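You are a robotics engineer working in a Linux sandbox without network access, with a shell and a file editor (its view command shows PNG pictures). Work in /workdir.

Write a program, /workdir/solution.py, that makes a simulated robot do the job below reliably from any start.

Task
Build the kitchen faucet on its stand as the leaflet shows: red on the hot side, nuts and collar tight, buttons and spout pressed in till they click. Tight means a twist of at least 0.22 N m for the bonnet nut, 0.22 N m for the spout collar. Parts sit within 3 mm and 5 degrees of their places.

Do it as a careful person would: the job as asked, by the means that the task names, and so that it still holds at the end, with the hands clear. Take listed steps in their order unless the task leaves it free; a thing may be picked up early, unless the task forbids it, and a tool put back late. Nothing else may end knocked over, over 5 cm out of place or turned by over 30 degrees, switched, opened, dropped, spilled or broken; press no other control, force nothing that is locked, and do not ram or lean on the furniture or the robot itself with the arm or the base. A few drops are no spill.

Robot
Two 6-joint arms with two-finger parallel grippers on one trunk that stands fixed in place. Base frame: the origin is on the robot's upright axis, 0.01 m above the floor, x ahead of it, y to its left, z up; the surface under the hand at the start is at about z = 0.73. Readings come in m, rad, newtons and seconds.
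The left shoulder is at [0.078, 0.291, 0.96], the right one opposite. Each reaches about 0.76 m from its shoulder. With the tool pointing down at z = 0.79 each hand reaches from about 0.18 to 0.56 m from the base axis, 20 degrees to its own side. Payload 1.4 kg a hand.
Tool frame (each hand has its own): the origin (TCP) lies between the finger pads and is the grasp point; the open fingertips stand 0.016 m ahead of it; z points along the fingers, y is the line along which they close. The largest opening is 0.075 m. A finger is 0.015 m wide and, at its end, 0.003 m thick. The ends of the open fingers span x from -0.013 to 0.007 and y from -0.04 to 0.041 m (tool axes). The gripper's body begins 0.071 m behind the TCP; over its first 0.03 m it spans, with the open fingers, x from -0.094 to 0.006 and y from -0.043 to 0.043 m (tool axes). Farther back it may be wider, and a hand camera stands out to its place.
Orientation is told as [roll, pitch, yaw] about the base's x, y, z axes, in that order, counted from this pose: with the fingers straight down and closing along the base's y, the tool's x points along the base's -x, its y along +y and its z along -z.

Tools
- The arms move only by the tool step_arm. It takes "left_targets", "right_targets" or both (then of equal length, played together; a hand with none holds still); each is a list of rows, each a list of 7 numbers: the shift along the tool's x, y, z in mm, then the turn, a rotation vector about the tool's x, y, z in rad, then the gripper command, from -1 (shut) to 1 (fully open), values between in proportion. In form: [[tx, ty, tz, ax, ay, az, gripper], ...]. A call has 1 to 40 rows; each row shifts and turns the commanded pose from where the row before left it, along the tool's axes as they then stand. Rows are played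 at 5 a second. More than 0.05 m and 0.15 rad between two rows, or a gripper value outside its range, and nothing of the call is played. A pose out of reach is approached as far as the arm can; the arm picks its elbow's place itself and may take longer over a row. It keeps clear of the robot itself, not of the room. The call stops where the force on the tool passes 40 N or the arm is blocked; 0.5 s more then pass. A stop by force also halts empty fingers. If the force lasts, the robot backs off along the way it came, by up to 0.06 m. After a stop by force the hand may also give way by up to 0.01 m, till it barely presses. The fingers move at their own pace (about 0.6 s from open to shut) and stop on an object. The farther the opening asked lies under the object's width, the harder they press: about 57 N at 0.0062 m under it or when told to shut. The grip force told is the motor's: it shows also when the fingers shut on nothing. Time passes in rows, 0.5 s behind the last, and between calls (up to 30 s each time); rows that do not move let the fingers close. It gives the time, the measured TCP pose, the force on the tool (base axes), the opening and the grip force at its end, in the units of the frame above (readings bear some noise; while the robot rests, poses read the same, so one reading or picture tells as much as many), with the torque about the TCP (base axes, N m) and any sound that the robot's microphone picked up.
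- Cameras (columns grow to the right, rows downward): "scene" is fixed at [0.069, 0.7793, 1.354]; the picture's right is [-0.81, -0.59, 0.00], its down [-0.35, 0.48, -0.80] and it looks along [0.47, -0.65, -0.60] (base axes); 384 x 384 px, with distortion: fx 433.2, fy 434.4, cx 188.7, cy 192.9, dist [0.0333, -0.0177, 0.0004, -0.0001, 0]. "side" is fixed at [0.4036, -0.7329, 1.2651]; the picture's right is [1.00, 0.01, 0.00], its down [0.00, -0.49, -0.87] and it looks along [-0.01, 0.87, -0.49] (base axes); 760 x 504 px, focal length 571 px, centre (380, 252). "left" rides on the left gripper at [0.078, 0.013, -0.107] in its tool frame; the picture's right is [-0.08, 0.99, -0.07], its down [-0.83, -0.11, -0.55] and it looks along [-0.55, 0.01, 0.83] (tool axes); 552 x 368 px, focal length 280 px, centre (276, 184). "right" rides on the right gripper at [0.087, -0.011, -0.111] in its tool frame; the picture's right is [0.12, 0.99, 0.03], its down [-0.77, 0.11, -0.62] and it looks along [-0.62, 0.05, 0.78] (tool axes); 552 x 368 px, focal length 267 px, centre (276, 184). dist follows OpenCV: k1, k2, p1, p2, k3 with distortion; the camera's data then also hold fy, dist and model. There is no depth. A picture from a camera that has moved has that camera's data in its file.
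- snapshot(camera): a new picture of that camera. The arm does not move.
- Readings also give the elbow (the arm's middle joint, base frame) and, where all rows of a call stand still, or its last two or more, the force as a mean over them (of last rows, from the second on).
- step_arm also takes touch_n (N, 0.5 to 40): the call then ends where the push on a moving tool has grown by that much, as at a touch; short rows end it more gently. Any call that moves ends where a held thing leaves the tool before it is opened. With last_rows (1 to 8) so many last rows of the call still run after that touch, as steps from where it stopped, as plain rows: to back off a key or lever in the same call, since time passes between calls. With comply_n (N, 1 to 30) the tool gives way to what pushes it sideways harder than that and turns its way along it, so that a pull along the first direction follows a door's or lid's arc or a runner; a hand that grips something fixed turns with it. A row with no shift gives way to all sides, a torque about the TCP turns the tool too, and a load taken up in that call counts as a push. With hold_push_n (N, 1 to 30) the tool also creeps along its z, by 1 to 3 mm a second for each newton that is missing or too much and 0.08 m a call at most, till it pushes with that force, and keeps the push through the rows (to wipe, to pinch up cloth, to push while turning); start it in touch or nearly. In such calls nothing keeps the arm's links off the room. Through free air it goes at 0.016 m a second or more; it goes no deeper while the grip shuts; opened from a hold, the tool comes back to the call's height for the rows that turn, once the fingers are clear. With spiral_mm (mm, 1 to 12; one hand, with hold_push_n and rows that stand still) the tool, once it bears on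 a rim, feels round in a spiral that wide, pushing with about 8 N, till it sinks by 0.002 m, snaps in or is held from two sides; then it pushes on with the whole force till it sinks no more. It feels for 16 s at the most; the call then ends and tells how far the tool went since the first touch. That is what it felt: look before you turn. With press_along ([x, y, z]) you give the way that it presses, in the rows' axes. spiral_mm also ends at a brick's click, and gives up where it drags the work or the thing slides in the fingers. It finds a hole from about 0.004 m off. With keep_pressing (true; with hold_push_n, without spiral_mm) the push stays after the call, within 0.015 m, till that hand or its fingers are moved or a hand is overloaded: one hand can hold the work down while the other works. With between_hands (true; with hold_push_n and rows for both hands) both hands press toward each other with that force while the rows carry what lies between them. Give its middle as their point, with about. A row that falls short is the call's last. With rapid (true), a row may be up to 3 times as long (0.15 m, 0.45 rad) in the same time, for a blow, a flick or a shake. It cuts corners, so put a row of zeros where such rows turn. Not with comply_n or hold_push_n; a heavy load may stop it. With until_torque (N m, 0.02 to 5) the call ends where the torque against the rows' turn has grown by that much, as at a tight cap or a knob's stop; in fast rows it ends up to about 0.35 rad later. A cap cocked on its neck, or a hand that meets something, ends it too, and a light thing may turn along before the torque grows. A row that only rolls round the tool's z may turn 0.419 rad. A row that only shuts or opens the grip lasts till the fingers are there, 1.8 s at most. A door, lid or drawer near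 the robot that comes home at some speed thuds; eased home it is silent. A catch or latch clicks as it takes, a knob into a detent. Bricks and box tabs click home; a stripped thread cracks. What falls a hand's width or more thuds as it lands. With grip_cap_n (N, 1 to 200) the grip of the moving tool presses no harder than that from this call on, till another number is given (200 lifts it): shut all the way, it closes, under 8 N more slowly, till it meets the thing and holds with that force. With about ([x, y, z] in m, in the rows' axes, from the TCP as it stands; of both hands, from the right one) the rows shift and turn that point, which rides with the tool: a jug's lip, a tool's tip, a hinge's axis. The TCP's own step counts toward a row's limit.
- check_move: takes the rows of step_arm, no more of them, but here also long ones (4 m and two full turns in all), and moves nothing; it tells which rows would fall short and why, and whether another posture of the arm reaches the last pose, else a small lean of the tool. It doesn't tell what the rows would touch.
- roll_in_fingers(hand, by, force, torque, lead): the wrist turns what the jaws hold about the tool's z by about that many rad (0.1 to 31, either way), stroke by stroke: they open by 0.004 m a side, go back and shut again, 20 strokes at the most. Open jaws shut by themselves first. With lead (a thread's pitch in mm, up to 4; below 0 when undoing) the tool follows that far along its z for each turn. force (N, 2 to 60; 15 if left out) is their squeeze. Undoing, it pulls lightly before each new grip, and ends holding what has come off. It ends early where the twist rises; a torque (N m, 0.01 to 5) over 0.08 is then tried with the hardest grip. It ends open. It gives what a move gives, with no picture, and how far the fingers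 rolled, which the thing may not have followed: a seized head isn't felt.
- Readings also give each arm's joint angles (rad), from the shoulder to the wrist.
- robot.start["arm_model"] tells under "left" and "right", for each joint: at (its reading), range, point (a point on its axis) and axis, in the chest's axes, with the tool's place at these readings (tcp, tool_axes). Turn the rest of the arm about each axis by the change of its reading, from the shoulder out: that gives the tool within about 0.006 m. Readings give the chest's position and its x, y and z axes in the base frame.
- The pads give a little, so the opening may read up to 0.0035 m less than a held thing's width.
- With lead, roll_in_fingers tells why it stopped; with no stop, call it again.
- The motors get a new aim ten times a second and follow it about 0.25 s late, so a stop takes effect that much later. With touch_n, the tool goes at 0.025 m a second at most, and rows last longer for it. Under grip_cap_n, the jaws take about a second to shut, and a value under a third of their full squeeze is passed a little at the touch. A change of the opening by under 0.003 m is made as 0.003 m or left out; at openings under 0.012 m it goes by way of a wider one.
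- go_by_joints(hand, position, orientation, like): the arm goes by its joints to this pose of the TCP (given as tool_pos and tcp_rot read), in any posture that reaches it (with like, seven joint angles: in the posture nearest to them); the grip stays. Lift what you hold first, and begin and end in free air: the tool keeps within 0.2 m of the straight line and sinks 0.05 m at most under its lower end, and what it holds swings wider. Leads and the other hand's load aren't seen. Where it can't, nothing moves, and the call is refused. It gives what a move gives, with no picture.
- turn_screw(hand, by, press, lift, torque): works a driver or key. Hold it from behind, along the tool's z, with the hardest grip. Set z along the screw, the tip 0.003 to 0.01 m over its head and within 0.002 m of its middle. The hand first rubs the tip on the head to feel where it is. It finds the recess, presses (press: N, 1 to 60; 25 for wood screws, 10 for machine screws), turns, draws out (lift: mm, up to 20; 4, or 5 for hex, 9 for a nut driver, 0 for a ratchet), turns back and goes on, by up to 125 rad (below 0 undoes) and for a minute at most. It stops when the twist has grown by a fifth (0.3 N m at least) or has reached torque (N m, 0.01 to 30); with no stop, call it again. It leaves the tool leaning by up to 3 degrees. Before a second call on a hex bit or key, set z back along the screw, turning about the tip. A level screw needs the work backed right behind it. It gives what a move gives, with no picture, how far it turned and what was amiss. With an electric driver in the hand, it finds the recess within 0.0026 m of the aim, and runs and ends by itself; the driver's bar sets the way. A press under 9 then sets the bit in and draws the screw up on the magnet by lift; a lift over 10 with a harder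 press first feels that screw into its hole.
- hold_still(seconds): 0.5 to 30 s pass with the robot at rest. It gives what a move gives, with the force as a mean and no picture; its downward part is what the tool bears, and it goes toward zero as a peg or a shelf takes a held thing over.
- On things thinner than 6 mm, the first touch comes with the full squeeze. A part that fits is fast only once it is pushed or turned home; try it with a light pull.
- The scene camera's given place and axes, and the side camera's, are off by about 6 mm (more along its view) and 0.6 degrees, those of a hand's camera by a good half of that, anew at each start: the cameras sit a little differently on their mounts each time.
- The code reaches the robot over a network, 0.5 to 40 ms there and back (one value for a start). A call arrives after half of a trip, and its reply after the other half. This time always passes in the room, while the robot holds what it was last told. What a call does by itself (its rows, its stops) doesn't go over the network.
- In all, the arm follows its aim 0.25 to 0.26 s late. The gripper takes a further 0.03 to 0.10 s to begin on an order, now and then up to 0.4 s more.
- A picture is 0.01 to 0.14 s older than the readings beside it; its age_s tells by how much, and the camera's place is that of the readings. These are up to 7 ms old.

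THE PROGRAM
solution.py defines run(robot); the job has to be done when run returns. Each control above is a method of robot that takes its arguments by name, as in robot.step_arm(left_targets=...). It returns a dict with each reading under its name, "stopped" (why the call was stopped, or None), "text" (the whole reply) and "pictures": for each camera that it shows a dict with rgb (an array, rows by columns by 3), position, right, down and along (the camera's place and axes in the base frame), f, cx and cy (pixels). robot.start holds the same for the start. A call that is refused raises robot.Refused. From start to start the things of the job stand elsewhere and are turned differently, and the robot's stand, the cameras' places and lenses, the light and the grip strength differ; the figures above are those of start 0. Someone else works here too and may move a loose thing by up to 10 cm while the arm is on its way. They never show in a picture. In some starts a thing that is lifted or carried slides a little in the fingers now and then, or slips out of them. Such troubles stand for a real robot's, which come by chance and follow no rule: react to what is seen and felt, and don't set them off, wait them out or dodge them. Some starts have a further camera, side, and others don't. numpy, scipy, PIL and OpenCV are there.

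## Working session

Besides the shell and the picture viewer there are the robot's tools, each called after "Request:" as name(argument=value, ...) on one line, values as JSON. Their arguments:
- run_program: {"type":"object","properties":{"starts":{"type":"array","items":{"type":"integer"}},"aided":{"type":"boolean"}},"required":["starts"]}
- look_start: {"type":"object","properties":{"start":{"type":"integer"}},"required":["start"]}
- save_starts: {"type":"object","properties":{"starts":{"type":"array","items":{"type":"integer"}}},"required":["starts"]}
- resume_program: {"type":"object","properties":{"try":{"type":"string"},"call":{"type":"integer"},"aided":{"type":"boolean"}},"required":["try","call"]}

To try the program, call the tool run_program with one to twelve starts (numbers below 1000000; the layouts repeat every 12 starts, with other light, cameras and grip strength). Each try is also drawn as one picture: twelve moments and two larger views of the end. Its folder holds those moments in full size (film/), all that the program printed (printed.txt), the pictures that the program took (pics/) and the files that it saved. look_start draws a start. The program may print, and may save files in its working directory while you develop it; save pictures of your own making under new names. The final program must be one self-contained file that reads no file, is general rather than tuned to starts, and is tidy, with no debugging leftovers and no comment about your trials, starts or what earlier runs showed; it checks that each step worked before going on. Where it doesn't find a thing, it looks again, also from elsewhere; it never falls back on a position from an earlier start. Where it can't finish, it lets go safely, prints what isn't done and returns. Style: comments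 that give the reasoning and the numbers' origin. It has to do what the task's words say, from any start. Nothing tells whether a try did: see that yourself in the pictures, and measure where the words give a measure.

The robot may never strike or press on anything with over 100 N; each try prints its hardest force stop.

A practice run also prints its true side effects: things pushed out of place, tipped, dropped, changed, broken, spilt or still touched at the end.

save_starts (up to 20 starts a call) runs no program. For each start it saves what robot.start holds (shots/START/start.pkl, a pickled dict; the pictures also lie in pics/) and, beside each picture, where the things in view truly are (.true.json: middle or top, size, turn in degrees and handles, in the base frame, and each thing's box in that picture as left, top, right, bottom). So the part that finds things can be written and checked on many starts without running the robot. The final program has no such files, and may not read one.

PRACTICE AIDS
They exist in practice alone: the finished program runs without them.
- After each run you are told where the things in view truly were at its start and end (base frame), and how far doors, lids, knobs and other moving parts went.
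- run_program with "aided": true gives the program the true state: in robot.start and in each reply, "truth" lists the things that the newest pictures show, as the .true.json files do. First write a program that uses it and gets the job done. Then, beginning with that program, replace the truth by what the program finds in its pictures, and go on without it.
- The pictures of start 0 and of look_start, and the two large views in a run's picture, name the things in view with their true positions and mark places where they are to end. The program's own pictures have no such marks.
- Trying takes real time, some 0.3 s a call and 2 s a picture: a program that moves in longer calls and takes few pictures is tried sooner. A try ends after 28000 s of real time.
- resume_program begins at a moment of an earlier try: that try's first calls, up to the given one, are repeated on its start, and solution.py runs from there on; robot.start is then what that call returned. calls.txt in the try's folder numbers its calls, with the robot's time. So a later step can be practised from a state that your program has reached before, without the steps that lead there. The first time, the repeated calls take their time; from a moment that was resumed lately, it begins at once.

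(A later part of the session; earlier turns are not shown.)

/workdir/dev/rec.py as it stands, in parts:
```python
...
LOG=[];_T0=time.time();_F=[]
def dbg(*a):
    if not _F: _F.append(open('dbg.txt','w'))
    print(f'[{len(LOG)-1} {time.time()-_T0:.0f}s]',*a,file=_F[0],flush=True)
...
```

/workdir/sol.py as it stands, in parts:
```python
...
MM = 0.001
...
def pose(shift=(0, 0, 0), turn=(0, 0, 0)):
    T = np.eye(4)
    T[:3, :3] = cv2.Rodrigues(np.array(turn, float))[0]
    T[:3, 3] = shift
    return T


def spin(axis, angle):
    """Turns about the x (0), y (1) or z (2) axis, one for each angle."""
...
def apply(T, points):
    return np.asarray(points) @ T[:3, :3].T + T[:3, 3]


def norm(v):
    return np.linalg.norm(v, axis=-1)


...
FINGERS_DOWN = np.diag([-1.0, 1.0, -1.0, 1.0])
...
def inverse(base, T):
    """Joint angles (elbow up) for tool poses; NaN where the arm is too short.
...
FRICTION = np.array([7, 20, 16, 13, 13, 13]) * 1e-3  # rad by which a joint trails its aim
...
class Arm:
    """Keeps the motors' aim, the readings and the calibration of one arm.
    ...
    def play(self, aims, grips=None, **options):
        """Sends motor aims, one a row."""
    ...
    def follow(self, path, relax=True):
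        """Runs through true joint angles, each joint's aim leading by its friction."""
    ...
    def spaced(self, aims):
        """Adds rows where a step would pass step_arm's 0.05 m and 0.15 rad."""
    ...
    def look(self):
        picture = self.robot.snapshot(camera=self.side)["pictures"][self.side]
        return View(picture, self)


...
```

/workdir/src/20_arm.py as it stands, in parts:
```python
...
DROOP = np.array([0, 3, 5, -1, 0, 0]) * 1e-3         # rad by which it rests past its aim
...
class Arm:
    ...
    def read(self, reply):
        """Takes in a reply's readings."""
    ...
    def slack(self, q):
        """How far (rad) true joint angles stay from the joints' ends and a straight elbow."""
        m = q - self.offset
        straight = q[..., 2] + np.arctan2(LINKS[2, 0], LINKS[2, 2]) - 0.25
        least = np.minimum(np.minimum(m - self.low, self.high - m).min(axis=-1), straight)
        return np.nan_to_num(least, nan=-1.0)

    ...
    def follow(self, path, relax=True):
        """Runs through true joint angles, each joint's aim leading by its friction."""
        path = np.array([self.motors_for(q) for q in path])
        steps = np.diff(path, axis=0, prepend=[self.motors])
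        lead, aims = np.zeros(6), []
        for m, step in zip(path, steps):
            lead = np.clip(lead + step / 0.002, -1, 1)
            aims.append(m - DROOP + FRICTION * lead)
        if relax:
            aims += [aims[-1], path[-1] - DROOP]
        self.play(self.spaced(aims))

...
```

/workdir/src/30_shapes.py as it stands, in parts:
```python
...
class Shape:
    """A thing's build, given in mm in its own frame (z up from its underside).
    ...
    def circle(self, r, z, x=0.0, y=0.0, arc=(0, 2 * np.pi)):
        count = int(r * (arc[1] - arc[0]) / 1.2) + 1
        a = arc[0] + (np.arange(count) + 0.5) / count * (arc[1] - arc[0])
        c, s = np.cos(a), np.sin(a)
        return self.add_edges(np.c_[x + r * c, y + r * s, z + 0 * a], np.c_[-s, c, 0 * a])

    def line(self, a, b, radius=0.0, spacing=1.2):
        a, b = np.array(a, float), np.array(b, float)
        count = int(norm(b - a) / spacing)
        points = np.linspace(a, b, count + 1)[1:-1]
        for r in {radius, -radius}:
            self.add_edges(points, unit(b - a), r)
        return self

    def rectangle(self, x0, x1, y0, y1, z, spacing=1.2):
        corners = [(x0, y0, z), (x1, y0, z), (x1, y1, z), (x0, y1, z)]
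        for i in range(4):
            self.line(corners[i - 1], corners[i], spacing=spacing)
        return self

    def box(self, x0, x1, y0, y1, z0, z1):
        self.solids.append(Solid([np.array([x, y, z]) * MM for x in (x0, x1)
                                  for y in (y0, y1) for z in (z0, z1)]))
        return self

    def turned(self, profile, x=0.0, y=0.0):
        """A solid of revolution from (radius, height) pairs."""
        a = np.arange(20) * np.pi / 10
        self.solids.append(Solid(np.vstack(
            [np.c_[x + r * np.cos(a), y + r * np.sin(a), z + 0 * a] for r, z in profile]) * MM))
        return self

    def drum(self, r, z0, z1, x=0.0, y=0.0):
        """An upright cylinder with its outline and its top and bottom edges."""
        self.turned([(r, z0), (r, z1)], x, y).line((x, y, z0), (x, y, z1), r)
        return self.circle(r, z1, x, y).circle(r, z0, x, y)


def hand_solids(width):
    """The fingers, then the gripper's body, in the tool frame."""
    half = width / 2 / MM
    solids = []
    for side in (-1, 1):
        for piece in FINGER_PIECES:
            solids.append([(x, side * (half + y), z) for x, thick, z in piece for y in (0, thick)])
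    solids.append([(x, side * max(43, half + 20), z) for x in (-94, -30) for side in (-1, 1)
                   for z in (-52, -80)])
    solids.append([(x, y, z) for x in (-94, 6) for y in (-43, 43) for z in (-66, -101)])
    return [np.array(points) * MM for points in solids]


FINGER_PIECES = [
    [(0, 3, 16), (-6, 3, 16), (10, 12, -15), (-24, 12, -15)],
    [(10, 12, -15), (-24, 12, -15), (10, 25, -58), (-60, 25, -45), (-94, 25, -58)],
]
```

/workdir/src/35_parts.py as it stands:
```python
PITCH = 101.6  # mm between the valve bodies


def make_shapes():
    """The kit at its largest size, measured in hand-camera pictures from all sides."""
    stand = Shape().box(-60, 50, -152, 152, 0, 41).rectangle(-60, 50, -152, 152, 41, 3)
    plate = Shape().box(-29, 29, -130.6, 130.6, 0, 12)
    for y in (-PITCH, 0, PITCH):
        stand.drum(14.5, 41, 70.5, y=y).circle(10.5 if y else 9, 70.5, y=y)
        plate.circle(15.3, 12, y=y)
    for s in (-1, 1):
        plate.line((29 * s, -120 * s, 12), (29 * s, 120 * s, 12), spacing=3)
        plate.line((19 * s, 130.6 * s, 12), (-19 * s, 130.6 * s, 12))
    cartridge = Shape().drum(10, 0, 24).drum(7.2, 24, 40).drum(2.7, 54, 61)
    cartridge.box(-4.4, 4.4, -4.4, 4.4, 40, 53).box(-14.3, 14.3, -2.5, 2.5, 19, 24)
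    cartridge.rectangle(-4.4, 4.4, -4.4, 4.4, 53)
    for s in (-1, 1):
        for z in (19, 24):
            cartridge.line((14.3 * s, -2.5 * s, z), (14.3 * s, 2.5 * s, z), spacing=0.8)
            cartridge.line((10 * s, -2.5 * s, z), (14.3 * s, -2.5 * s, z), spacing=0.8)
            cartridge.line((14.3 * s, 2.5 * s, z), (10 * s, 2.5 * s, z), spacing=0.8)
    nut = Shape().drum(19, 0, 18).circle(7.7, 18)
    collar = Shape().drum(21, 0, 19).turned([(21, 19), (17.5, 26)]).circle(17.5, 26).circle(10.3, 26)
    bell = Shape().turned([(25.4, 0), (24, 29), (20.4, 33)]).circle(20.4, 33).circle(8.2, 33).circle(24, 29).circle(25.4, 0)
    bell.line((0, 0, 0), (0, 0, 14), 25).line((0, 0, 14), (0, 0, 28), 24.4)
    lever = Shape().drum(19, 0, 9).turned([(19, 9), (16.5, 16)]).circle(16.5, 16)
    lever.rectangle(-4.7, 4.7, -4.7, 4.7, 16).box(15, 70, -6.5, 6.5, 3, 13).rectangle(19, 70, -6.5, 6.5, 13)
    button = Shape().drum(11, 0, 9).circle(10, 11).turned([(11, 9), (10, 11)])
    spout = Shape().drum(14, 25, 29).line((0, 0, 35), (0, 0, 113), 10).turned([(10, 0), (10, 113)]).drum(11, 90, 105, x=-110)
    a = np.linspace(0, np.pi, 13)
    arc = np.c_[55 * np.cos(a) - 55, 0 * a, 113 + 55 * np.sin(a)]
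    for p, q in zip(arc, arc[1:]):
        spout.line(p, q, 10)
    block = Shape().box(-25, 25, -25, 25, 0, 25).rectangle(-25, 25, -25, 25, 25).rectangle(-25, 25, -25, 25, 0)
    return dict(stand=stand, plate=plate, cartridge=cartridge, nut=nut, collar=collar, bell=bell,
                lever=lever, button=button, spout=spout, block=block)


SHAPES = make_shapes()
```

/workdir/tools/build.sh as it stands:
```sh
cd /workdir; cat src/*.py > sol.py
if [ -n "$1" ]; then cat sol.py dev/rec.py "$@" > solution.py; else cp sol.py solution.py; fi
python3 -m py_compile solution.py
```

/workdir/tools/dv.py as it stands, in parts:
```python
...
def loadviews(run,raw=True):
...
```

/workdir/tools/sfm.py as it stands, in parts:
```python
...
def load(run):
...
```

View /workdir/v/a.png

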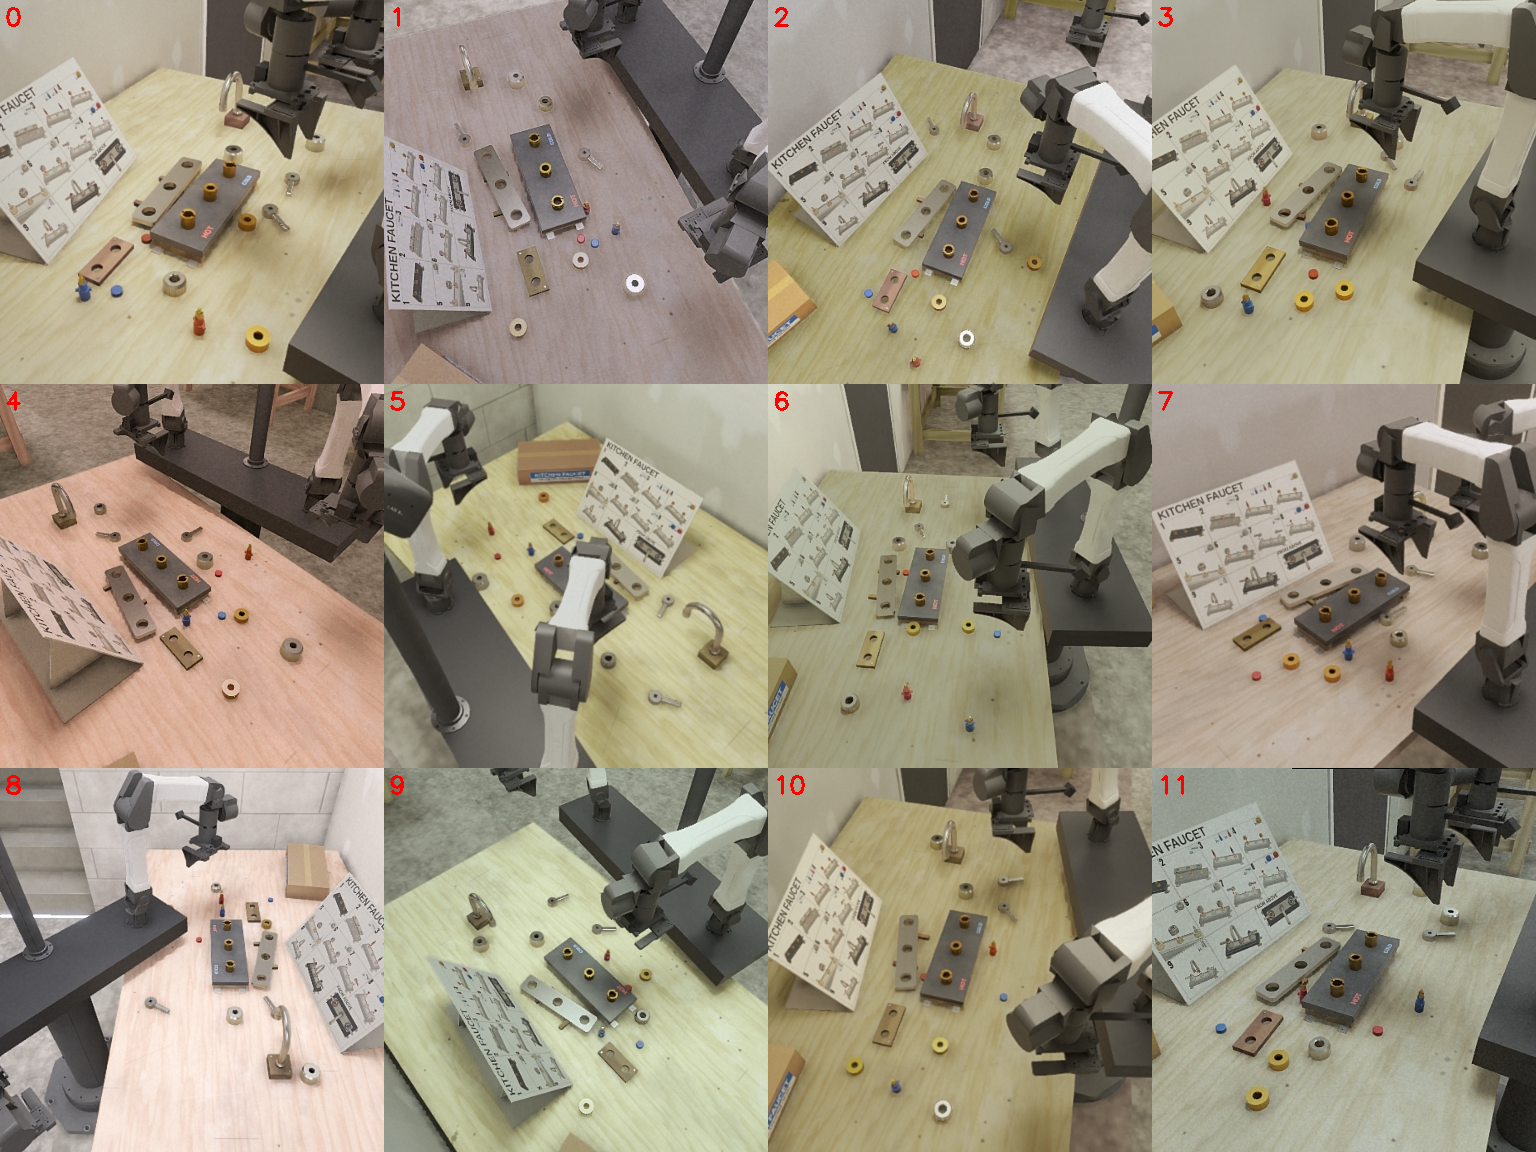

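```bash
cd /workdir && python3 - <<'E'
import re
s=open('src/30_shapes.py').read()
i=s.index('def hand_solids')
s=s[:i]+'''def hand_solids(width):
    """Corner points of the fingers' convex pieces and of the gripper's body (tool frame)."""
    half = width / 2 / MM - 0.5
    solids = [[(x, side * (half + y), z) for x, thick, z in piece for y in (0, thick)]
              for piece in FINGER_PIECES for side in (-1, 1)]
    solids.append([(x, y, z) for x in (-94, 6.6) for y in (-43, 43) for z in (-70, -101)])
    solids.append([(x, half + y, z) for x in (-94, 6.6) for y in (-36, 24) for z in (-61, -71)])
    return [np.array(points) * MM for points in solids]


# A finger from its tip back, as (tool x, thickness, tool z) in mm, from the hands' own pictures.
FINGER_PIECES = [
    [(6.6, 3, 15), (-3.5, 3, 15), (-17, 5, 1), (6.6, 7.5, -12), (-28, 7.5, -12)],
    [(6.6, 7.5, -12), (-28, 7.5, -12), (6.6, 19, -40), (-52, 19, -40)],
    [(6.6, 19, -40), (-52, 19, -40), (6.6, 25, -52), (-94, 25, -54), (6.6, 25, -63),
     (-94, 25, -70)],
]


'''
s=s.replace('''    def rectangle(self, x0, x1, y0, y1, z, spacing=1.2):
        corners = [(x0, y0, z), (x1, y0, z), (x1, y1, z), (x0, y1, z)]
        for i in range(4):
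            self.line(corners[i - 1], corners[i], spacing=spacing)
        return self
''','''    def lines(self, corners, **options):
        for a, b in zip(corners, corners[1:]):
            self.line(a, b, **options)
        return self

    def rectangle(self, x0, x1, y0, y1, z, **options):
        return self.lines([(x0, y0, z), (x1, y0, z), (x1, y1, z), (x0, y1, z), (x0, y0, z)],
                          **options)
''').replace("count = int(norm(b - a) / spacing)","count = max(int(norm(b - a) / spacing), 3)")
open('src/30_shapes.py','w').write(s)
open('src/35_parts.py','w').write('''PITCH = 101.6  # mm between the valve bodies
SLAB, RIM = 41.0, 70.5  # mm from the table to the stand's top and to the bodies' rims


def make_shapes():
    """The kit at its largest size, measured in hand-camera pictures from all sides."""
    stand = Shape().box(-60, 60, -155, 155, 0, SLAB).rectangle(-60, 60, -155, 155, SLAB, spacing=3)
    plate = Shape().box(-29, 29, -131, 131, 0, 12)
    for y in (-PITCH, 0, PITCH):
        stand.drum(15, SLAB, RIM, y=y).circle(10.4 if y else 9, RIM - 1, y=y)
        plate.circle(15.35, 12, y=y)
    for s in (-1, 1):
        plate.line((29 * s, -120 * s, 12), (29 * s, 120 * s, 12), spacing=3)
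        plate.line((19 * s, 131 * s, 12), (-19 * s, 131 * s, 12))
    cartridge = Shape().drum(10, 0, 24).drum(7.2, 24, 40).drum(2.7, 53, 60.5)
    cartridge.box(-4.2, 4.2, -4.2, 4.2, 40, 52).box(-14.3, 14.3, -2.5, 2.5, 19, 24)
    cartridge.rectangle(-4.2, 4.2, -4.2, 4.2, 52)
    for s, z in product((-1, 1), (19, 24)):
        cartridge.lines([(10 * s, -2.5 * s, z), (14.3 * s, -2.5 * s, z), (14.3 * s, 2.5 * s, z),
                         (10 * s, 2.5 * s, z)], spacing=0.8)
    for x, y in product((-4.2, 4.2), repeat=2):
        cartridge.line((x, y, 40), (x, y, 52))
    nut = Shape().drum(19.1, 0, 18).circle(7.7, 18)
    collar = Shape().drum(21.4, 0, 19.3).turned([(21.4, 19.3), (17.8, 26)])
    collar.circle(17.8, 26).circle(10.2, 26)
    bell = Shape().turned([(25.7, 0), (24.2, 29), (20.8, 33)])
    bell.circle(25.7, 0).circle(24.2, 29).circle(20.8, 33).circle(8.1, 33)
    bell.line((0, 0, 0), (0, 0, 14), 25.3).line((0, 0, 14), (0, 0, 28), 24.6)
    lever = Shape().drum(19, 0, 9).turned([(19, 9), (16.9, 15.7)]).circle(16.9, 15.7)
    lever.rectangle(-4.55, 4.55, -4.55, 4.55, 15.7).box(15, 70, -6, 6, 3, 13)
    lever.line((20, 0, 8), (67, 0, 8), 6)
    button = Shape().drum(10.9, 0, 9).turned([(10.9, 9), (8, 11)])
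    spout = Shape().drum(14, 27, 30).drum(11, 90, 105, x=-110).turned([(9.7, 0), (9.7, 113)])
    a = np.linspace(0, np.pi, 13)
    spout.lines(np.r_[[(0, 0, 35)], np.c_[55 * np.cos(a) - 55, 0 * a, 113 + 55 * np.sin(a)]],
                radius=9.7)
    block = Shape().box(-26, 26, -26, 26, 0, 26).rectangle(-26, 26, -26, 26, 26).rectangle(-26, 26, -26, 26, 0)
    fingers = Shape()
    for s in (-1, 1):
        fingers.lines([(x, s * y, z) for x, y, z in [
            (-42, 38.4, -29.5), (-16.5, 37.1, 0.8), (-3.5, 36.9, 14), (6.6, 37, 13.8),
            (6.6, 39.5, 14.1), (6.6, 44.3, -12.4), (6.6, 60.1, -50.5)]], spacing=0.8)
    return dict(stand=stand, plate=plate, cartridge=cartridge, nut=nut, collar=collar, bell=bell,
                lever=lever, button=button, spout=spout, block=block, fingers=fingers)


SHAPES = make_shapes()


''')
s=open('src/20_arm.py').read()
s=s.replace("aims += [aims[-1], path[-1] - DROOP]","aims += [aims[-1]] * 5 + [path[-1] - DROOP]")
open('src/20_arm.py','w').write(s)
E
tools/build.sh 2>/dev/null || sh tools/build.sh; chmod +x tools/build.sh
cat > /tmp/a.py <<'E'
from dv import *
L,arms,V=loadviews('007_start0')
print(arms[0].low,arms[0].high,arms[1].low,arms[1].high)
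cal=pickle.load(open('/tmp/cal0.pkl','rb'));a=arms[0];a.offset=cal[0][0]
for i,(n,kw,r,x) in enumerate(L[-30:-14]):
    if 'time' in r: a.read(r);a.aim=a.motors;print(apply(a.tool,[.0066,0,.014])*1000,a.force,a.width)
a.offset*=0
for r,z,yaw,tilt,roll in[(.27,.96,0,0,0),(.27,.96,0,-.2,0),(.3,.93,0,-.3,0),(.36,1.0,0,.4,0),(.42,1.,0,.3,0),(.42,1.,1.4,.3,0),(.42,.98,1.8,.1,0),(.36,.98,-1.5,0,0),(.45,1.02,.5,.6,0)]:
    T=pose(a.base*[1,1,0]+[r,0,z])@spin(1,-tilt)@spin(2,yaw)@FINGERS_DOWN;q=inverse(a.base,T);print(r,z,yaw,tilt,q,a.slack(q))
E
./py /tmp/a.py
```

```text
[-3.02 -1.54 -1.54 -3.11 -1.54 -2.06] [ 2.58  2.06  1.48 -0.03  1.54  2.06] [-2.58 -1.54 -1.54 -3.11 -1.54 -2.06] [ 3.02  2.06  1.48 -0.03  1.54  2.06]
[357.63 261.74 846.12] [ 0.6  0.  -0.4] 0.0
[353.81 260.83 747.26] [-1.5  0.4 -0.4] 0.0
[361.52 260.31 748.87] [ 1.1 -0.6 -0.5] 0.0
[355.06 259.99 747.13] [-2.5 -0.1 -0.4] 0.0
[363.34 259.43 749.88] [ 0.8 -0.1 -1. ] 0.0
[358.33 260.77 747.7 ] [-1.4  0.1 -0.6] 0.0
[358.33 260.77 747.7 ] [-2.2  0.3  0.1] 0.0
[356.39 260.45 732.1 ] [-4.  -0.4 11. ] 0.0
[356.31 259.86 732.1 ] [ 0.6 -0.3  4.3] 0.0
[356.39 260.45 732.1 ] [-1.1  0.4  4.9] 0.0
[356.11 260.25 732.11] [-0.7 -0.6  6.1] 0.0
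[356.11 260.25 732.11] [-1.1  0.8  7. ] 0.0
[354.98 260.42 731.52] [ 0.   1.  12.4] 0.0
[354.98 260.42 731.52] [-1.1  0.2 16.1] 0.0
[355.05 261.01 731.52] [-0.6 -0.6 22.5] 0.0
[353.24 261.28 730.51] [-0.3  0.8 26.4] 0.0
0.27 0.96 0 0 [ 0.    0.16  0.16 -0.32 -0.    0.  ] 0.28561028540679956
0.27 0.96 0 -0.2 [ 0.    0.35 -0.02 -0.13 -0.    0.  ] 0.09092401515727805
0.3 0.93 0 -0.3 [ 0.    0.57 -0.19 -0.08 -0.    0.  ] 0.045175025162841276
0.36 1.0 0 0.4 [ 0.    0.13  0.04 -0.57 -0.    0.  ] 0.5384840979984011
0.42 1.0 0 0.3 [ 0.    0.49 -0.44 -0.34 -0.    0.  ] 0.30847834740600666
0.42 1.0 1.4 0.3 [ 0.11  0.34 -0.19 -0.45 -0.03  1.29] 0.4131114854259842
0.42 0.98 1.8 0.1 [ 0.11  0.46 -0.3  -0.25 -0.01  1.69] 0.21933074253839635
0.36 0.98 -1.5 0 [-0.12  0.36 -0.18 -0.19 -0.   -1.38] 0.15149601946532576
0.45 1.02 0.5 0.6 [ 0.05  0.29 -0.16 -0.73 -0.03  0.46] 0.6959344938746584
```

```bash
cd /workdir && sed -i 's/\[(6.6, 3, 15), (-3.5, 3, 15),/[(6.6, 3, 16), (-3.5, 3, 16),/' src/30_shapes.py && cat > dev/m2.py <<'E'
SURVEY = [(0.29, 0.96, -0.15, 0.0, 0.2), (0.43, 1.0, 0.3, 1.3, 0.0), (0.33, 0.98, 0.25, -0.3, -0.25),
          (0.43, 1.0, 0.2, -1.3, 0.1), (0.29, 0.96, -0.1, 0.5, -0.1), (0.45, 1.0, 0.3, 0.0, 0.15)]
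def main(robot):
    L,R=Arm(robot,'left'),Arm(robot,'right')
    def park(A): A.follow([np.array([.9 if A.side=='left' else -.9,0,0,-.15,0,0])])
    park(L)
    for A,s in ((R,-1),(L,1)):
        for k,az in enumerate(np.linspace(-.75,1.7,15)):
            r,z,tilt,yaw,roll=SURVEY[k%6]
            T=pose(A.base*[1,1,0])@spin(2,s*az)@pose([r,0,z])@spin(1,-tilt)@spin(0,roll)@spin(2,yaw)@FINGERS_DOWN
            q=inverse(A.base,T)
            if k==3: A.grip=-.9
            A.follow([q]);A.look();dbg(k,A.slack(q),(A.q-q)*1000)
        park(A)
    rng=np.random.default_rng(int(L.motors[1]*1e6)%1000)
    A=L;A.follow([inverse(A.base,pose([.48,.3,.9])@spin(1,-.25)@FINGERS_DOWN)])
    for k in range(40):
        ch=rng.uniform(-.012,.012,6);m=A.motors.copy();g=m-DROOP+ch;n=(1,3)[k%2]
        A.play(A.spaced([g+np.sign(ch)*1.5*FRICTION,g]*n));LOG[-1][3].update(ch=ch,n=n,got=A.motors-m)
E
tools/build.sh dev/m2.py
```

```text
(no output)
```

Request:
run_program(starts=[0,1,2,3,4,5,6,7,8,9,10,11], aided=true)

```text
start 0: the program ran to its end; ended at 174 s after 104 calls; force stops 0; side effects: none; picture: runs/008_start0/film.png
truly, at the start (base frame, m): deck plate middle [0.591, 0.14, 0.748], turned -79.0 degrees; hot cartridge middle [0.318, 0.411, 0.761], turned 73.0 degrees; trim bell middle [0.548, -0.078, 0.747], turned -118.0 degrees; faucet lever middle [0.342, 0.079, 0.738], turned 149.0 degrees; cold cartridge middle [0.525, 0.473, 0.761], turned -48.0 degrees; trim bell middle [0.397, -0.263, 0.747], turned 13.0 degrees; faucet lever middle [0.37, -0.053, 0.738], turned 108.0 degrees; bonnet nut middle [0.229, 0.372, 0.739], turned -168.0 degrees; hot button middle [0.532, 0.294, 0.736], turned -15.0 degrees; bonnet nut middle [0.386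, 0.131, 0.739], turned -21.0 degrees; cold button middle [0.486, 0.432, 0.736], turned -110.0 degrees; spout collar middle [0.408, 0.36, 0.743], turned -81.0 degrees; gooseneck spout middle [0.637, -0.205, 0.821], turned -173.0 degrees
truly, at the end (base frame, m): deck plate middle [0.591, 0.14, 0.748], turned -79.0 degrees; hot cartridge middle [0.318, 0.411, 0.761], turned 73.0 degrees; trim bell middle [0.548, -0.078, 0.747], turned -118.0 degrees; faucet lever middle [0.342, 0.079, 0.738], turned 149.0 degrees; cold cartridge middle [0.525, 0.473, 0.761], turned -48.0 degrees; trim bell middle [0.397, -0.263, 0.747], turned 13.0 degrees; faucet lever middle [0.37, -0.053, 0.738], turned 108.0 degrees; bonnet nut middle [0.229, 0.372, 0.739], turned -168.0 degrees; hot button middle [0.532, 0.294, 0.736], turned -15.0 degrees; bonnet nut middle [0.386, 0.131, 0.739], turned -21.0 degrees; cold button middle [0.486, 0.432, 0.736], turned -110.0 degrees; spout collar middle [0.408, 0.36, 0.743], turned -81.0 degrees; gooseneck spout middle [0.637, -0.205, 0.821], turned -173.0 degrees; leaflet middle [0.789, 0.292, 0.859], turned -74.0 degrees

start 1: the program ran to its end; ended at 178 s after 104 calls; force stops 0; side effects: none; picture: runs/008_start1/film.png
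truly, at the start (base frame, m): deck plate middle [0.61, 0.041, 0.752], turned -86.0 degrees; hot cartridge middle [0.429, 0.2, 0.765], turned -2.0 degrees; trim bell middle [0.409, 0.427, 0.751], turned 92.0 degrees; faucet lever middle [0.658, -0.171, 0.742], turned -84.0 degrees; cold cartridge middle [0.384, 0.283, 0.765], turned -174.0 degrees; trim bell middle [0.438, -0.297, 0.751], turned 77.0 degrees; faucet lever middle [0.35, 0.061, 0.742], turned 110.0 degrees; bonnet nut middle [0.697, 0.403, 0.743], turned 101.0 degrees; hot button middle [0.474, 0.266, 0.74], turned 54.0 degrees; bonnet nut middle [0.5, 0.318, 0.743], turned 116.0 degrees; cold button middle [0.447, 0.291, 0.74], turned -150.0 degrees; spout collar middle [0.39, -0.174, 0.747], turned -42.0 degrees; gooseneck spout middle [0.571, -0.304, 0.825], turned 175.0 degrees
truly, at the end (base frame, m): deck plate middle [0.61, 0.041, 0.752], turned -86.0 degrees; hot cartridge middle [0.429, 0.2, 0.765], turned -2.0 degrees; trim bell middle [0.409, 0.427, 0.751], turned 92.0 degrees; faucet lever middle [0.658, -0.171, 0.742], turned -84.0 degrees; cold cartridge middle [0.384, 0.283, 0.765], turned -174.0 degrees; trim bell middle [0.438, -0.297, 0.751], turned 77.0 degrees; faucet lever middle [0.35, 0.061, 0.742], turned 110.0 degrees; bonnet nut middle [0.697, 0.403, 0.743], turned 101.0 degrees; hot button middle [0.474, 0.266, 0.74], turned 54.0 degrees; bonnet nut middle [0.5, 0.318, 0.743], turned 116.0 degrees; cold button middle [0.447, 0.291, 0.74], turned -150.0 degrees; spout collar middle [0.39, -0.174, 0.747], turned -42.0 degrees; gooseneck spout middle [0.571, -0.304, 0.825], turned 175.0 degrees; leaflet middle [0.801, 0.136, 0.858], turned -98.0 degrees

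start 2: the program ran to its end; ended at 180 s after 104 calls; force stops 0; side effects: none; picture: runs/008_start2/film.png
truly, at the start (base frame, m): deck plate middle [0.565, 0.183, 0.757], turned -97.0 degrees; hot cartridge middle [0.387, 0.553, 0.768], turned 133.0 degrees; trim bell middle [0.497, -0.162, 0.755], turned -3.0 degrees; faucet lever middle [0.333, 0.168, 0.747], turned -34.0 degrees; cold cartridge middle [0.475, 0.51, 0.768], turned -83.0 degrees; trim bell middle [0.464, -0.018, 0.755], turned -14.0 degrees; faucet lever middle [0.723, -0.144, 0.747], turned -44.0 degrees; bonnet nut middle [0.227, 0.193, 0.748], turned 27.0 degrees; hot button middle [0.5, 0.36, 0.745], turned 147.0 degrees; bonnet nut middle [0.405, 0.403, 0.748], turned -30.0 degrees; cold button middle [0.581, 0.462, 0.745], turned -129.0 degrees; spout collar middle [0.304, 0.454, 0.752], turned 69.0 degrees; gooseneck spout middle [0.594, -0.168, 0.826], turned -175.0 degrees
truly, at the end (base frame, m): deck plate middle [0.565, 0.183, 0.757], turned -97.0 degrees; hot cartridge middle [0.387, 0.553, 0.768], turned 133.0 degrees; trim bell middle [0.497, -0.162, 0.755], turned -3.0 degrees; faucet lever middle [0.333, 0.168, 0.747], turned -34.0 degrees; cold cartridge middle [0.475, 0.51, 0.768], turned -83.0 degrees; trim bell middle [0.464, -0.018, 0.755], turned -14.0 degrees; faucet lever middle [0.723, -0.144, 0.747], turned -44.0 degrees; bonnet nut middle [0.227, 0.193, 0.748], turned 27.0 degrees; hot button middle [0.5, 0.36, 0.745], turned 147.0 degrees; bonnet nut middle [0.405, 0.403, 0.748], turned -30.0 degrees; cold button middle [0.581, 0.462, 0.745], turned -129.0 degrees; spout collar middle [0.304, 0.454, 0.752], turned 69.0 degrees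; gooseneck spout middle [0.594, -0.168, 0.826], turned -175.0 degrees; leaflet middle [0.795, 0.169, 0.871], turned -98.0 degrees

start 3: the program ran to its end; ended at 177 s after 104 calls; force stops 0; side effects: none; picture: runs/008_start3/film.png
truly, at the start (base frame, m): deck plate middle [0.531, 0.289, 0.752], turned -90.0 degrees; hot cartridge middle [0.607, 0.372, 0.765], turned 170.0 degrees; trim bell middle [0.672, 0.034, 0.751], turned 127.0 degrees; faucet lever middle [0.314, 0.079, 0.742], turned -91.0 degrees; cold cartridge middle [0.431, 0.639, 0.765], turned 96.0 degrees; trim bell middle [0.441, -0.047, 0.751], turned 40.0 degrees; faucet lever middle [0.415, 0.039, 0.742], turned 138.0 degrees; bonnet nut middle [0.343, 0.565, 0.743], turned 118.0 degrees; hot button middle [0.369, 0.495, 0.74], turned -111.0 degrees; bonnet nut middle [0.286, 0.497, 0.743], turned 91.0 degrees; cold button middle [0.461, 0.381, 0.74], turned 54.0 degrees; spout collar middle [0.513, 0.659, 0.747], turned -130.0 degrees; gooseneck spout middle [0.581, -0.045, 0.826], turned -170.0 degrees
truly, at the end (base frame, m): deck plate middle [0.531, 0.289, 0.752], turned -90.0 degrees; hot cartridge middle [0.607, 0.372, 0.765], turned 170.0 degrees; trim bell middle [0.672, 0.034, 0.751], turned 127.0 degrees; faucet lever middle [0.314, 0.079, 0.742], turned -91.0 degrees; cold cartridge middle [0.431, 0.639, 0.765], turned 96.0 degrees; trim bell middle [0.441, -0.047, 0.751], turned 40.0 degrees; faucet lever middle [0.415, 0.039, 0.742], turned 138.0 degrees; bonnet nut middle [0.343, 0.565, 0.743], turned 118.0 degrees; hot button middle [0.369, 0.495, 0.74], turned -111.0 degrees; bonnet nut middle [0.286, 0.497, 0.743], turned 91.0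 degrees; cold button middle [0.461, 0.381, 0.74], turned 54.0 degrees; spout collar middle [0.513, 0.659, 0.747], turned -130.0 degrees; gooseneck spout middle [0.581, -0.045, 0.826], turned -170.0 degrees; leaflet middle [0.741, 0.386, 0.867], turned -81.0 degrees

start 4: the program ran to its end; ended at 174 s after 104 calls; force stops 0; side effects: none; picture: runs/008_start4/film.png
truly, at the start (base frame, m): deck plate middle [0.623, 0.098, 0.75], turned -107.0 degrees; hot cartridge middle [0.253, 0.221, 0.762], turned 6.0 degrees; trim bell middle [0.364, 0.141, 0.748], turned -31.0 degrees; faucet lever middle [0.294, 0.017, 0.74], turned 177.0 degrees; cold cartridge middle [0.562, 0.261, 0.762], turned 89.0 degrees; trim bell middle [0.444, 0.501, 0.748], turned -165.0 degrees; faucet lever middle [0.498, -0.174, 0.74], turned -60.0 degrees; bonnet nut middle [0.621, 0.46, 0.741], turned -140.0 degrees; hot button middle [0.37, 0.202, 0.738], turned -95.0 degrees; bonnet nut middle [0.447, 0.35, 0.741], turned -83.0 degrees; cold button middle [0.48, 0.312, 0.738], turned -136.0 degrees; spout collar middle [0.431, -0.313, 0.745], turned -71.0 degrees; gooseneck spout middle [0.56, -0.291, 0.822], turned 173.0 degrees
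truly, at the end (base frame, m): deck plate middle [0.623, 0.098, 0.75], turned -107.0 degrees; hot cartridge middle [0.253, 0.221, 0.762], turned 6.0 degrees; trim bell middle [0.364, 0.141, 0.748], turned -31.0 degrees; faucet lever middle [0.294, 0.017, 0.74], turned 177.0 degrees; cold cartridge middle [0.562, 0.261, 0.762], turned 89.0 degrees; trim bell middle [0.444, 0.501, 0.748], turned -165.0 degrees; faucet lever middle [0.498, -0.174, 0.74], turned -60.0 degrees; bonnet nut middle [0.621, 0.46, 0.741], turned -140.0 degrees; hot button middle [0.37, 0.202, 0.738], turned -95.0 degrees; bonnet nut middle [0.447, 0.35, 0.741], turned -83.0 degrees; cold button middle [0.48, 0.312, 0.738], turned -136.0 degrees; spout collar middle [0.431, -0.313, 0.745], turned -71.0 degrees; gooseneck spout middle [0.56, -0.291, 0.822], turned 173.0 degrees

start 5: the program ran to its end; ended at 175 s after 104 calls; force stops 0; side effects: none; picture: runs/008_start5/film.png
truly, at the start (base frame, m): deck plate middle [0.585, 0.202, 0.748], turned -88.0 degrees; hot cartridge middle [0.334, 0.574, 0.76], turned -163.0 degrees; trim bell middle [0.348, 0.175, 0.746], turned 37.0 degrees; faucet lever middle [0.428, -0.22, 0.738], turned -53.0 degrees; cold cartridge middle [0.398, 0.418, 0.76], turned 41.0 degrees; trim bell middle [0.206, 0.402, 0.746], turned 113.0 degrees; faucet lever middle [0.62, 0.006, 0.738], turned -154.0 degrees; bonnet nut middle [0.267, 0.275, 0.739], turned 157.0 degrees; hot button middle [0.301, 0.469, 0.736], turned 69.0 degrees; bonnet nut middle [0.569, 0.621, 0.739], turned -117.0 degrees; cold button middle [0.574, 0.392, 0.736], turned 157.0 degrees; spout collar middle [0.374, -0.045, 0.743], turned 125.0 degrees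; gooseneck spout middle [0.614, -0.142, 0.819], turned -172.0 degrees
truly, at the end (base frame, m): deck plate middle [0.585, 0.202, 0.748], turned -88.0 degrees; hot cartridge middle [0.334, 0.574, 0.76], turned -163.0 degrees; trim bell middle [0.348, 0.175, 0.746], turned 37.0 degrees; faucet lever middle [0.428, -0.22, 0.738], turned -53.0 degrees; cold cartridge middle [0.398, 0.418, 0.76], turned 41.0 degrees; trim bell middle [0.206, 0.402, 0.746], turned 113.0 degrees; faucet lever middle [0.62, 0.006, 0.738], turned -154.0 degrees; bonnet nut middle [0.267, 0.275, 0.739], turned 157.0 degrees; hot button middle [0.301, 0.469, 0.736], turned 69.0 degrees; bonnet nut middle [0.569, 0.621, 0.739], turned -117.0 degrees; cold button middle [0.574, 0.392, 0.736], turned 157.0 degrees; spout collar middle [0.374, -0.045, 0.743], turned 125.0 degrees; gooseneck spout middle [0.614, -0.142, 0.819], turned -172.0 degrees; leaflet middle [0.741, 0.305, 0.856], turned -81.0 degrees

start 6: the program ran to its end; ended at 176 s after 104 calls; force stops 0; side effects: none; picture: runs/008_start6/film.png
truly, at the start (base frame, m): deck plate middle [0.603, 0.185, 0.75], turned -83.0 degrees; hot cartridge middle [0.498, 0.54, 0.761], turned -74.0 degrees; trim bell middle [0.593, -0.006, 0.748], turned -61.0 degrees; faucet lever middle [0.527, -0.088, 0.74], turned 110.0 degrees; cold cartridge middle [0.353, 0.611, 0.761], turned 47.0 degrees; trim bell middle [0.409, 0.004, 0.748], turned 49.0 degrees; faucet lever middle [0.447, -0.288, 0.74], turned -91.0 degrees; bonnet nut middle [0.506, 0.349, 0.741], turned 167.0 degrees; hot button middle [0.554, 0.126, 0.738], turned 56.0 degrees; bonnet nut middle [0.355, 0.338, 0.741], turned 152.0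 degrees; cold button middle [0.277, 0.36, 0.738], turned -150.0 degrees; spout collar middle [0.627, 0.562, 0.745], turned -63.0 degrees; gooseneck spout middle [0.573, -0.187, 0.818], turned 176.0 degrees
truly, at the end (base frame, m): deck plate middle [0.603, 0.185, 0.75], turned -83.0 degrees; hot cartridge middle [0.498, 0.54, 0.761], turned -74.0 degrees; trim bell middle [0.593, -0.006, 0.748], turned -61.0 degrees; faucet lever middle [0.527, -0.088, 0.74], turned 110.0 degrees; cold cartridge middle [0.353, 0.611, 0.761], turned 47.0 degrees; trim bell middle [0.409, 0.004, 0.748], turned 49.0 degrees; faucet lever middle [0.447, -0.288, 0.74], turned -91.0 degrees; bonnet nut middle [0.506, 0.349, 0.741], turned 167.0 degrees; hot button middle [0.554, 0.126, 0.738], turned 56.0 degrees; bonnet nut middle [0.355, 0.338, 0.741], turned 152.0 degrees; cold button middle [0.277, 0.36, 0.738], turned -150.0 degrees; spout collar middle [0.627, 0.562, 0.745], turned -63.0 degrees; gooseneck spout middle [0.573, -0.187, 0.818], turned 176.0 degrees; leaflet middle [0.824, 0.129, 0.865], turned -85.0 degrees

start 7: the program ran to its end; ended at 178 s after 104 calls; force stops 0; side effects: none; picture: runs/008_start7/film.png
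truly, at the start (base frame, m): deck plate middle [0.642, 0.163, 0.748], turned -106.0 degrees; hot cartridge middle [0.305, 0.312, 0.761], turned 32.0 degrees; trim bell middle [0.403, -0.267, 0.747], turned -63.0 degrees; faucet lever middle [0.484, -0.065, 0.738], turned -160.0 degrees; cold cartridge middle [0.417, 0.324, 0.761], turned -42.0 degrees; trim bell middle [0.713, -0.057, 0.747], turned -67.0 degrees; faucet lever middle [0.427, 0.136, 0.738], turned -99.0 degrees; bonnet nut middle [0.507, 0.425, 0.739], turned 148.0 degrees; hot button middle [0.537, 0.506, 0.736], turned 69.0 degrees; bonnet nut middle [0.408, 0.391, 0.739], turned -39.0 degrees; cold button middle [0.677, 0.365, 0.736], turned 146.0 degrees; spout collar middle [0.362, 0.2, 0.743], turned 5.0 degrees; gooseneck spout middle [0.603, -0.183, 0.821], turned 176.0 degrees
truly, at the end (base frame, m): deck plate middle [0.642, 0.163, 0.748], turned -106.0 degrees; hot cartridge middle [0.305, 0.312, 0.761], turned 32.0 degrees; trim bell middle [0.403, -0.267, 0.747], turned -63.0 degrees; faucet lever middle [0.484, -0.065, 0.738], turned -160.0 degrees; cold cartridge middle [0.417, 0.324, 0.761], turned -42.0 degrees; trim bell middle [0.713, -0.057, 0.747], turned -67.0 degrees; faucet lever middle [0.427, 0.136, 0.738], turned -99.0 degrees; bonnet nut middle [0.507, 0.425, 0.739], turned 148.0 degrees; hot button middle [0.537, 0.506, 0.736], turned 69.0 degrees; bonnet nut middle [0.408, 0.391, 0.739], turned -39.0 degrees; cold button middle [0.677, 0.365, 0.736], turned 146.0 degrees; spout collar middle [0.362, 0.2, 0.743], turned 5.0 degrees; gooseneck spout middle [0.603, -0.183, 0.821], turned 176.0 degrees; leaflet middle [0.837, 0.261, 0.87], turned -96.0 degrees

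start 8: the program ran to its end; ended at 178 s after 104 calls; force stops 0; side effects: none; picture: runs/008_start8/film.png
truly, at the start (base frame, m): deck plate middle [0.418, 0.55, 0.762], turned -60.0 degrees; hot cartridge middle [0.098, 0.682, 0.774], turned -141.0 degrees; trim bell middle [0.497, 0.3, 0.76], turned 97.0 degrees; faucet lever middle [0.556, 0.408, 0.752], turned 160.0 degrees; cold cartridge middle [0.155, 0.626, 0.774], turned -124.0 degrees; trim bell middle [0.757, 0.3, 0.76], turned 14.0 degrees; faucet lever middle [0.305, 0.164, 0.752], turned 13.0 degrees; bonnet nut middle [0.311, 0.699, 0.753], turned -118.0 degrees; hot button middle [0.188, 0.464, 0.75], turned 114.0 degrees; cold button middle [0.229, 0.833, 0.75], turned 116.0 degrees; spout collar middle [0.024, 0.731, 0.757], turned -98.0 degrees; gooseneck spout middle [0.651, 0.297, 0.832], turned -136.0 degrees
truly, at the end (base frame, m): deck plate middle [0.418, 0.55, 0.762], turned -60.0 degrees; hot cartridge middle [0.098, 0.682, 0.774], turned -141.0 degrees; trim bell middle [0.497, 0.3, 0.76], turned 97.0 degrees; faucet lever middle [0.556, 0.408, 0.752], turned 160.0 degrees; cold cartridge middle [0.155, 0.626, 0.774], turned -124.0 degrees; trim bell middle [0.757, 0.3, 0.76], turned 14.0 degrees; faucet lever middle [0.305, 0.164, 0.752], turned 13.0 degrees; bonnet nut middle [0.311, 0.699, 0.753], turned -118.0 degrees; hot button middle [0.188, 0.464, 0.75], turned 114.0 degrees; cold button middle [0.229, 0.833, 0.75], turned 116.0 degrees; spout collar middle [0.024, 0.731, 0.757], turned -98.0 degrees; gooseneck spout middle [0.651, 0.297, 0.832], turned -136.0 degrees; leaflet middle [0.657, 0.624, 0.885], turned -35.0 degrees

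start 9: the program ran to its end; ended at 175 s after 104 calls; force stops 0; side effects: none; picture: runs/008_start9/film.png
truly, at the start (base frame, m): deck plate middle [0.568, 0.212, 0.755], turned -68.0 degrees; hot cartridge middle [0.351, 0.159, 0.766], turned -27.0 degrees; trim bell middle [0.668, -0.101, 0.753], turned -179.0 degrees; faucet lever middle [0.355, -0.13, 0.745], turned 175.0 degrees; cold cartridge middle [0.512, 0.357, 0.766], turned 135.0 degrees; trim bell middle [0.505, -0.02, 0.753], turned 15.0 degrees; faucet lever middle [0.293, 0.062, 0.745], turned 148.0 degrees; bonnet nut middle [0.657, 0.495, 0.746], turned 137.0 degrees; hot button middle [0.359, 0.283, 0.743], turned -88.0 degrees; bonnet nut middle [0.287, 0.276, 0.746], turned -135.0 degrees; cold button middle [0.439, 0.441, 0.743], turned -74.0 degrees; spout collar middle [0.384, 0.38, 0.75], turned -108.0 degrees; gooseneck spout middle [0.621, -0.147, 0.824], turned -171.0 degrees
truly, at the end (base frame, m): deck plate middle [0.568, 0.212, 0.755], turned -68.0 degrees; hot cartridge middle [0.351, 0.159, 0.766], turned -27.0 degrees; trim bell middle [0.668, -0.101, 0.753], turned -179.0 degrees; faucet lever middle [0.355, -0.13, 0.745], turned 175.0 degrees; cold cartridge middle [0.512, 0.357, 0.766], turned 135.0 degrees; trim bell middle [0.505, -0.02, 0.753], turned 15.0 degrees; faucet lever middle [0.293, 0.062, 0.745], turned 148.0 degrees; bonnet nut middle [0.657, 0.495, 0.746], turned 137.0 degrees; hot button middle [0.359, 0.283, 0.743], turned -88.0 degrees; bonnet nut middle [0.287, 0.276, 0.746], turned -135.0 degrees; cold button middle [0.439, 0.441, 0.743], turned -74.0 degrees; spout collar middle [0.384, 0.38, 0.75], turned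 -108.0 degrees; gooseneck spout middle [0.621, -0.147, 0.824], turned -171.0 degrees; leaflet middle [0.755, 0.233, 0.865], turned -88.0 degrees

start 10: the program ran to its end; ended at 178 s after 104 calls; force stops 0; side effects: none; picture: runs/008_start10/film.png
truly, at the start (base frame, m): deck plate middle [0.626, 0.062, 0.75], turned -87.0 degrees; hot cartridge middle [0.388, 0.062, 0.761], turned 49.0 degrees; trim bell middle [0.466, -0.175, 0.748], turned -134.0 degrees; faucet lever middle [0.337, -0.09, 0.74], turned 119.0 degrees; cold cartridge middle [0.613, 0.445, 0.761], turned 157.0 degrees; trim bell middle [0.568, -0.417, 0.748], turned 80.0 degrees; faucet lever middle [0.322, -0.231, 0.74], turned -171.0 degrees; bonnet nut middle [0.521, 0.344, 0.741], turned -127.0 degrees; hot button middle [0.574, 0.145, 0.737], turned 8.0 degrees; bonnet nut middle [0.714, 0.395, 0.741], turned -109.0 degrees; cold button middle [0.364, 0.206, 0.737], turned 79.0 degrees; spout collar middle [0.508, 0.492, 0.744], turned -73.0 degrees; gooseneck spout middle [0.518, -0.299, 0.819], turned 167.0 degrees
truly, at the end (base frame, m): deck plate middle [0.626, 0.062, 0.75], turned -87.0 degrees; hot cartridge middle [0.388, 0.062, 0.761], turned 49.0 degrees; trim bell middle [0.466, -0.175, 0.748], turned -134.0 degrees; faucet lever middle [0.337, -0.09, 0.74], turned 119.0 degrees; cold cartridge middle [0.613, 0.445, 0.761], turned 157.0 degrees; trim bell middle [0.568, -0.417, 0.748], turned 80.0 degrees; faucet lever middle [0.322, -0.231, 0.74], turned -171.0 degrees; bonnet nut middle [0.521, 0.344, 0.741], turned -127.0 degrees; bonnet nut middle [0.714, 0.395, 0.741], turned -109.0 degrees; cold button middle [0.364, 0.206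, 0.737], turned 79.0 degrees; spout collar middle [0.508, 0.492, 0.744], turned -73.0 degrees; gooseneck spout middle [0.518, -0.299, 0.819], turned 167.0 degrees

start 11: the program ran to its end; ended at 177 s after 104 calls; force stops 0; side effects: none; picture: runs/008_start11/film.png
truly, at the start (base frame, m): deck plate middle [0.593, 0.295, 0.751], turned -97.0 degrees; hot cartridge middle [0.532, 0.381, 0.763], turned -81.0 degrees; trim bell middle [0.356, -0.093, 0.75], turned -153.0 degrees; faucet lever middle [0.356, -0.002, 0.741], turned -149.0 degrees; cold cartridge middle [0.304, 0.286, 0.763], turned -144.0 degrees; trim bell middle [0.481, -0.211, 0.75], turned -178.0 degrees; faucet lever middle [0.605, 0.091, 0.741], turned -147.0 degrees; bonnet nut middle [0.467, 0.632, 0.742], turned 49.0 degrees; hot button middle [0.354, 0.387, 0.739], turned 9.0 degrees; bonnet nut middle [0.483, 0.546, 0.742], turned 44.0 degrees; cold button middle [0.635, 0.53, 0.739], turned 125.0 degrees; spout collar middle [0.431, 0.487, 0.746], turned -3.0 degrees; gooseneck spout middle [0.61, -0.094, 0.822], turned -176.0 degrees
truly, at the end (base frame, m): deck plate middle [0.593, 0.295, 0.751], turned -97.0 degrees; hot cartridge middle [0.532, 0.381, 0.763], turned -81.0 degrees; trim bell middle [0.356, -0.093, 0.75], turned -153.0 degrees; faucet lever middle [0.356, -0.002, 0.741], turned -149.0 degrees; cold cartridge middle [0.304, 0.286, 0.763], turned -144.0 degrees; trim bell middle [0.481, -0.211, 0.75], turned -178.0 degrees; faucet lever middle [0.605, 0.091, 0.741], turned -147.0 degrees; bonnet nut middle [0.467, 0.632, 0.742], turned 49.0 degrees; hot button middle [0.354, 0.387, 0.739], turned 9.0 degrees; bonnet nut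 middle [0.483, 0.546, 0.742], turned 44.0 degrees; cold button middle [0.635, 0.53, 0.739], turned 125.0 degrees; spout collar middle [0.431, 0.487, 0.746], turned -3.0 degrees; gooseneck spout middle [0.61, -0.094, 0.822], turned -176.0 degrees; leaflet middle [0.828, 0.277, 0.876], turned -94.0 degrees
```

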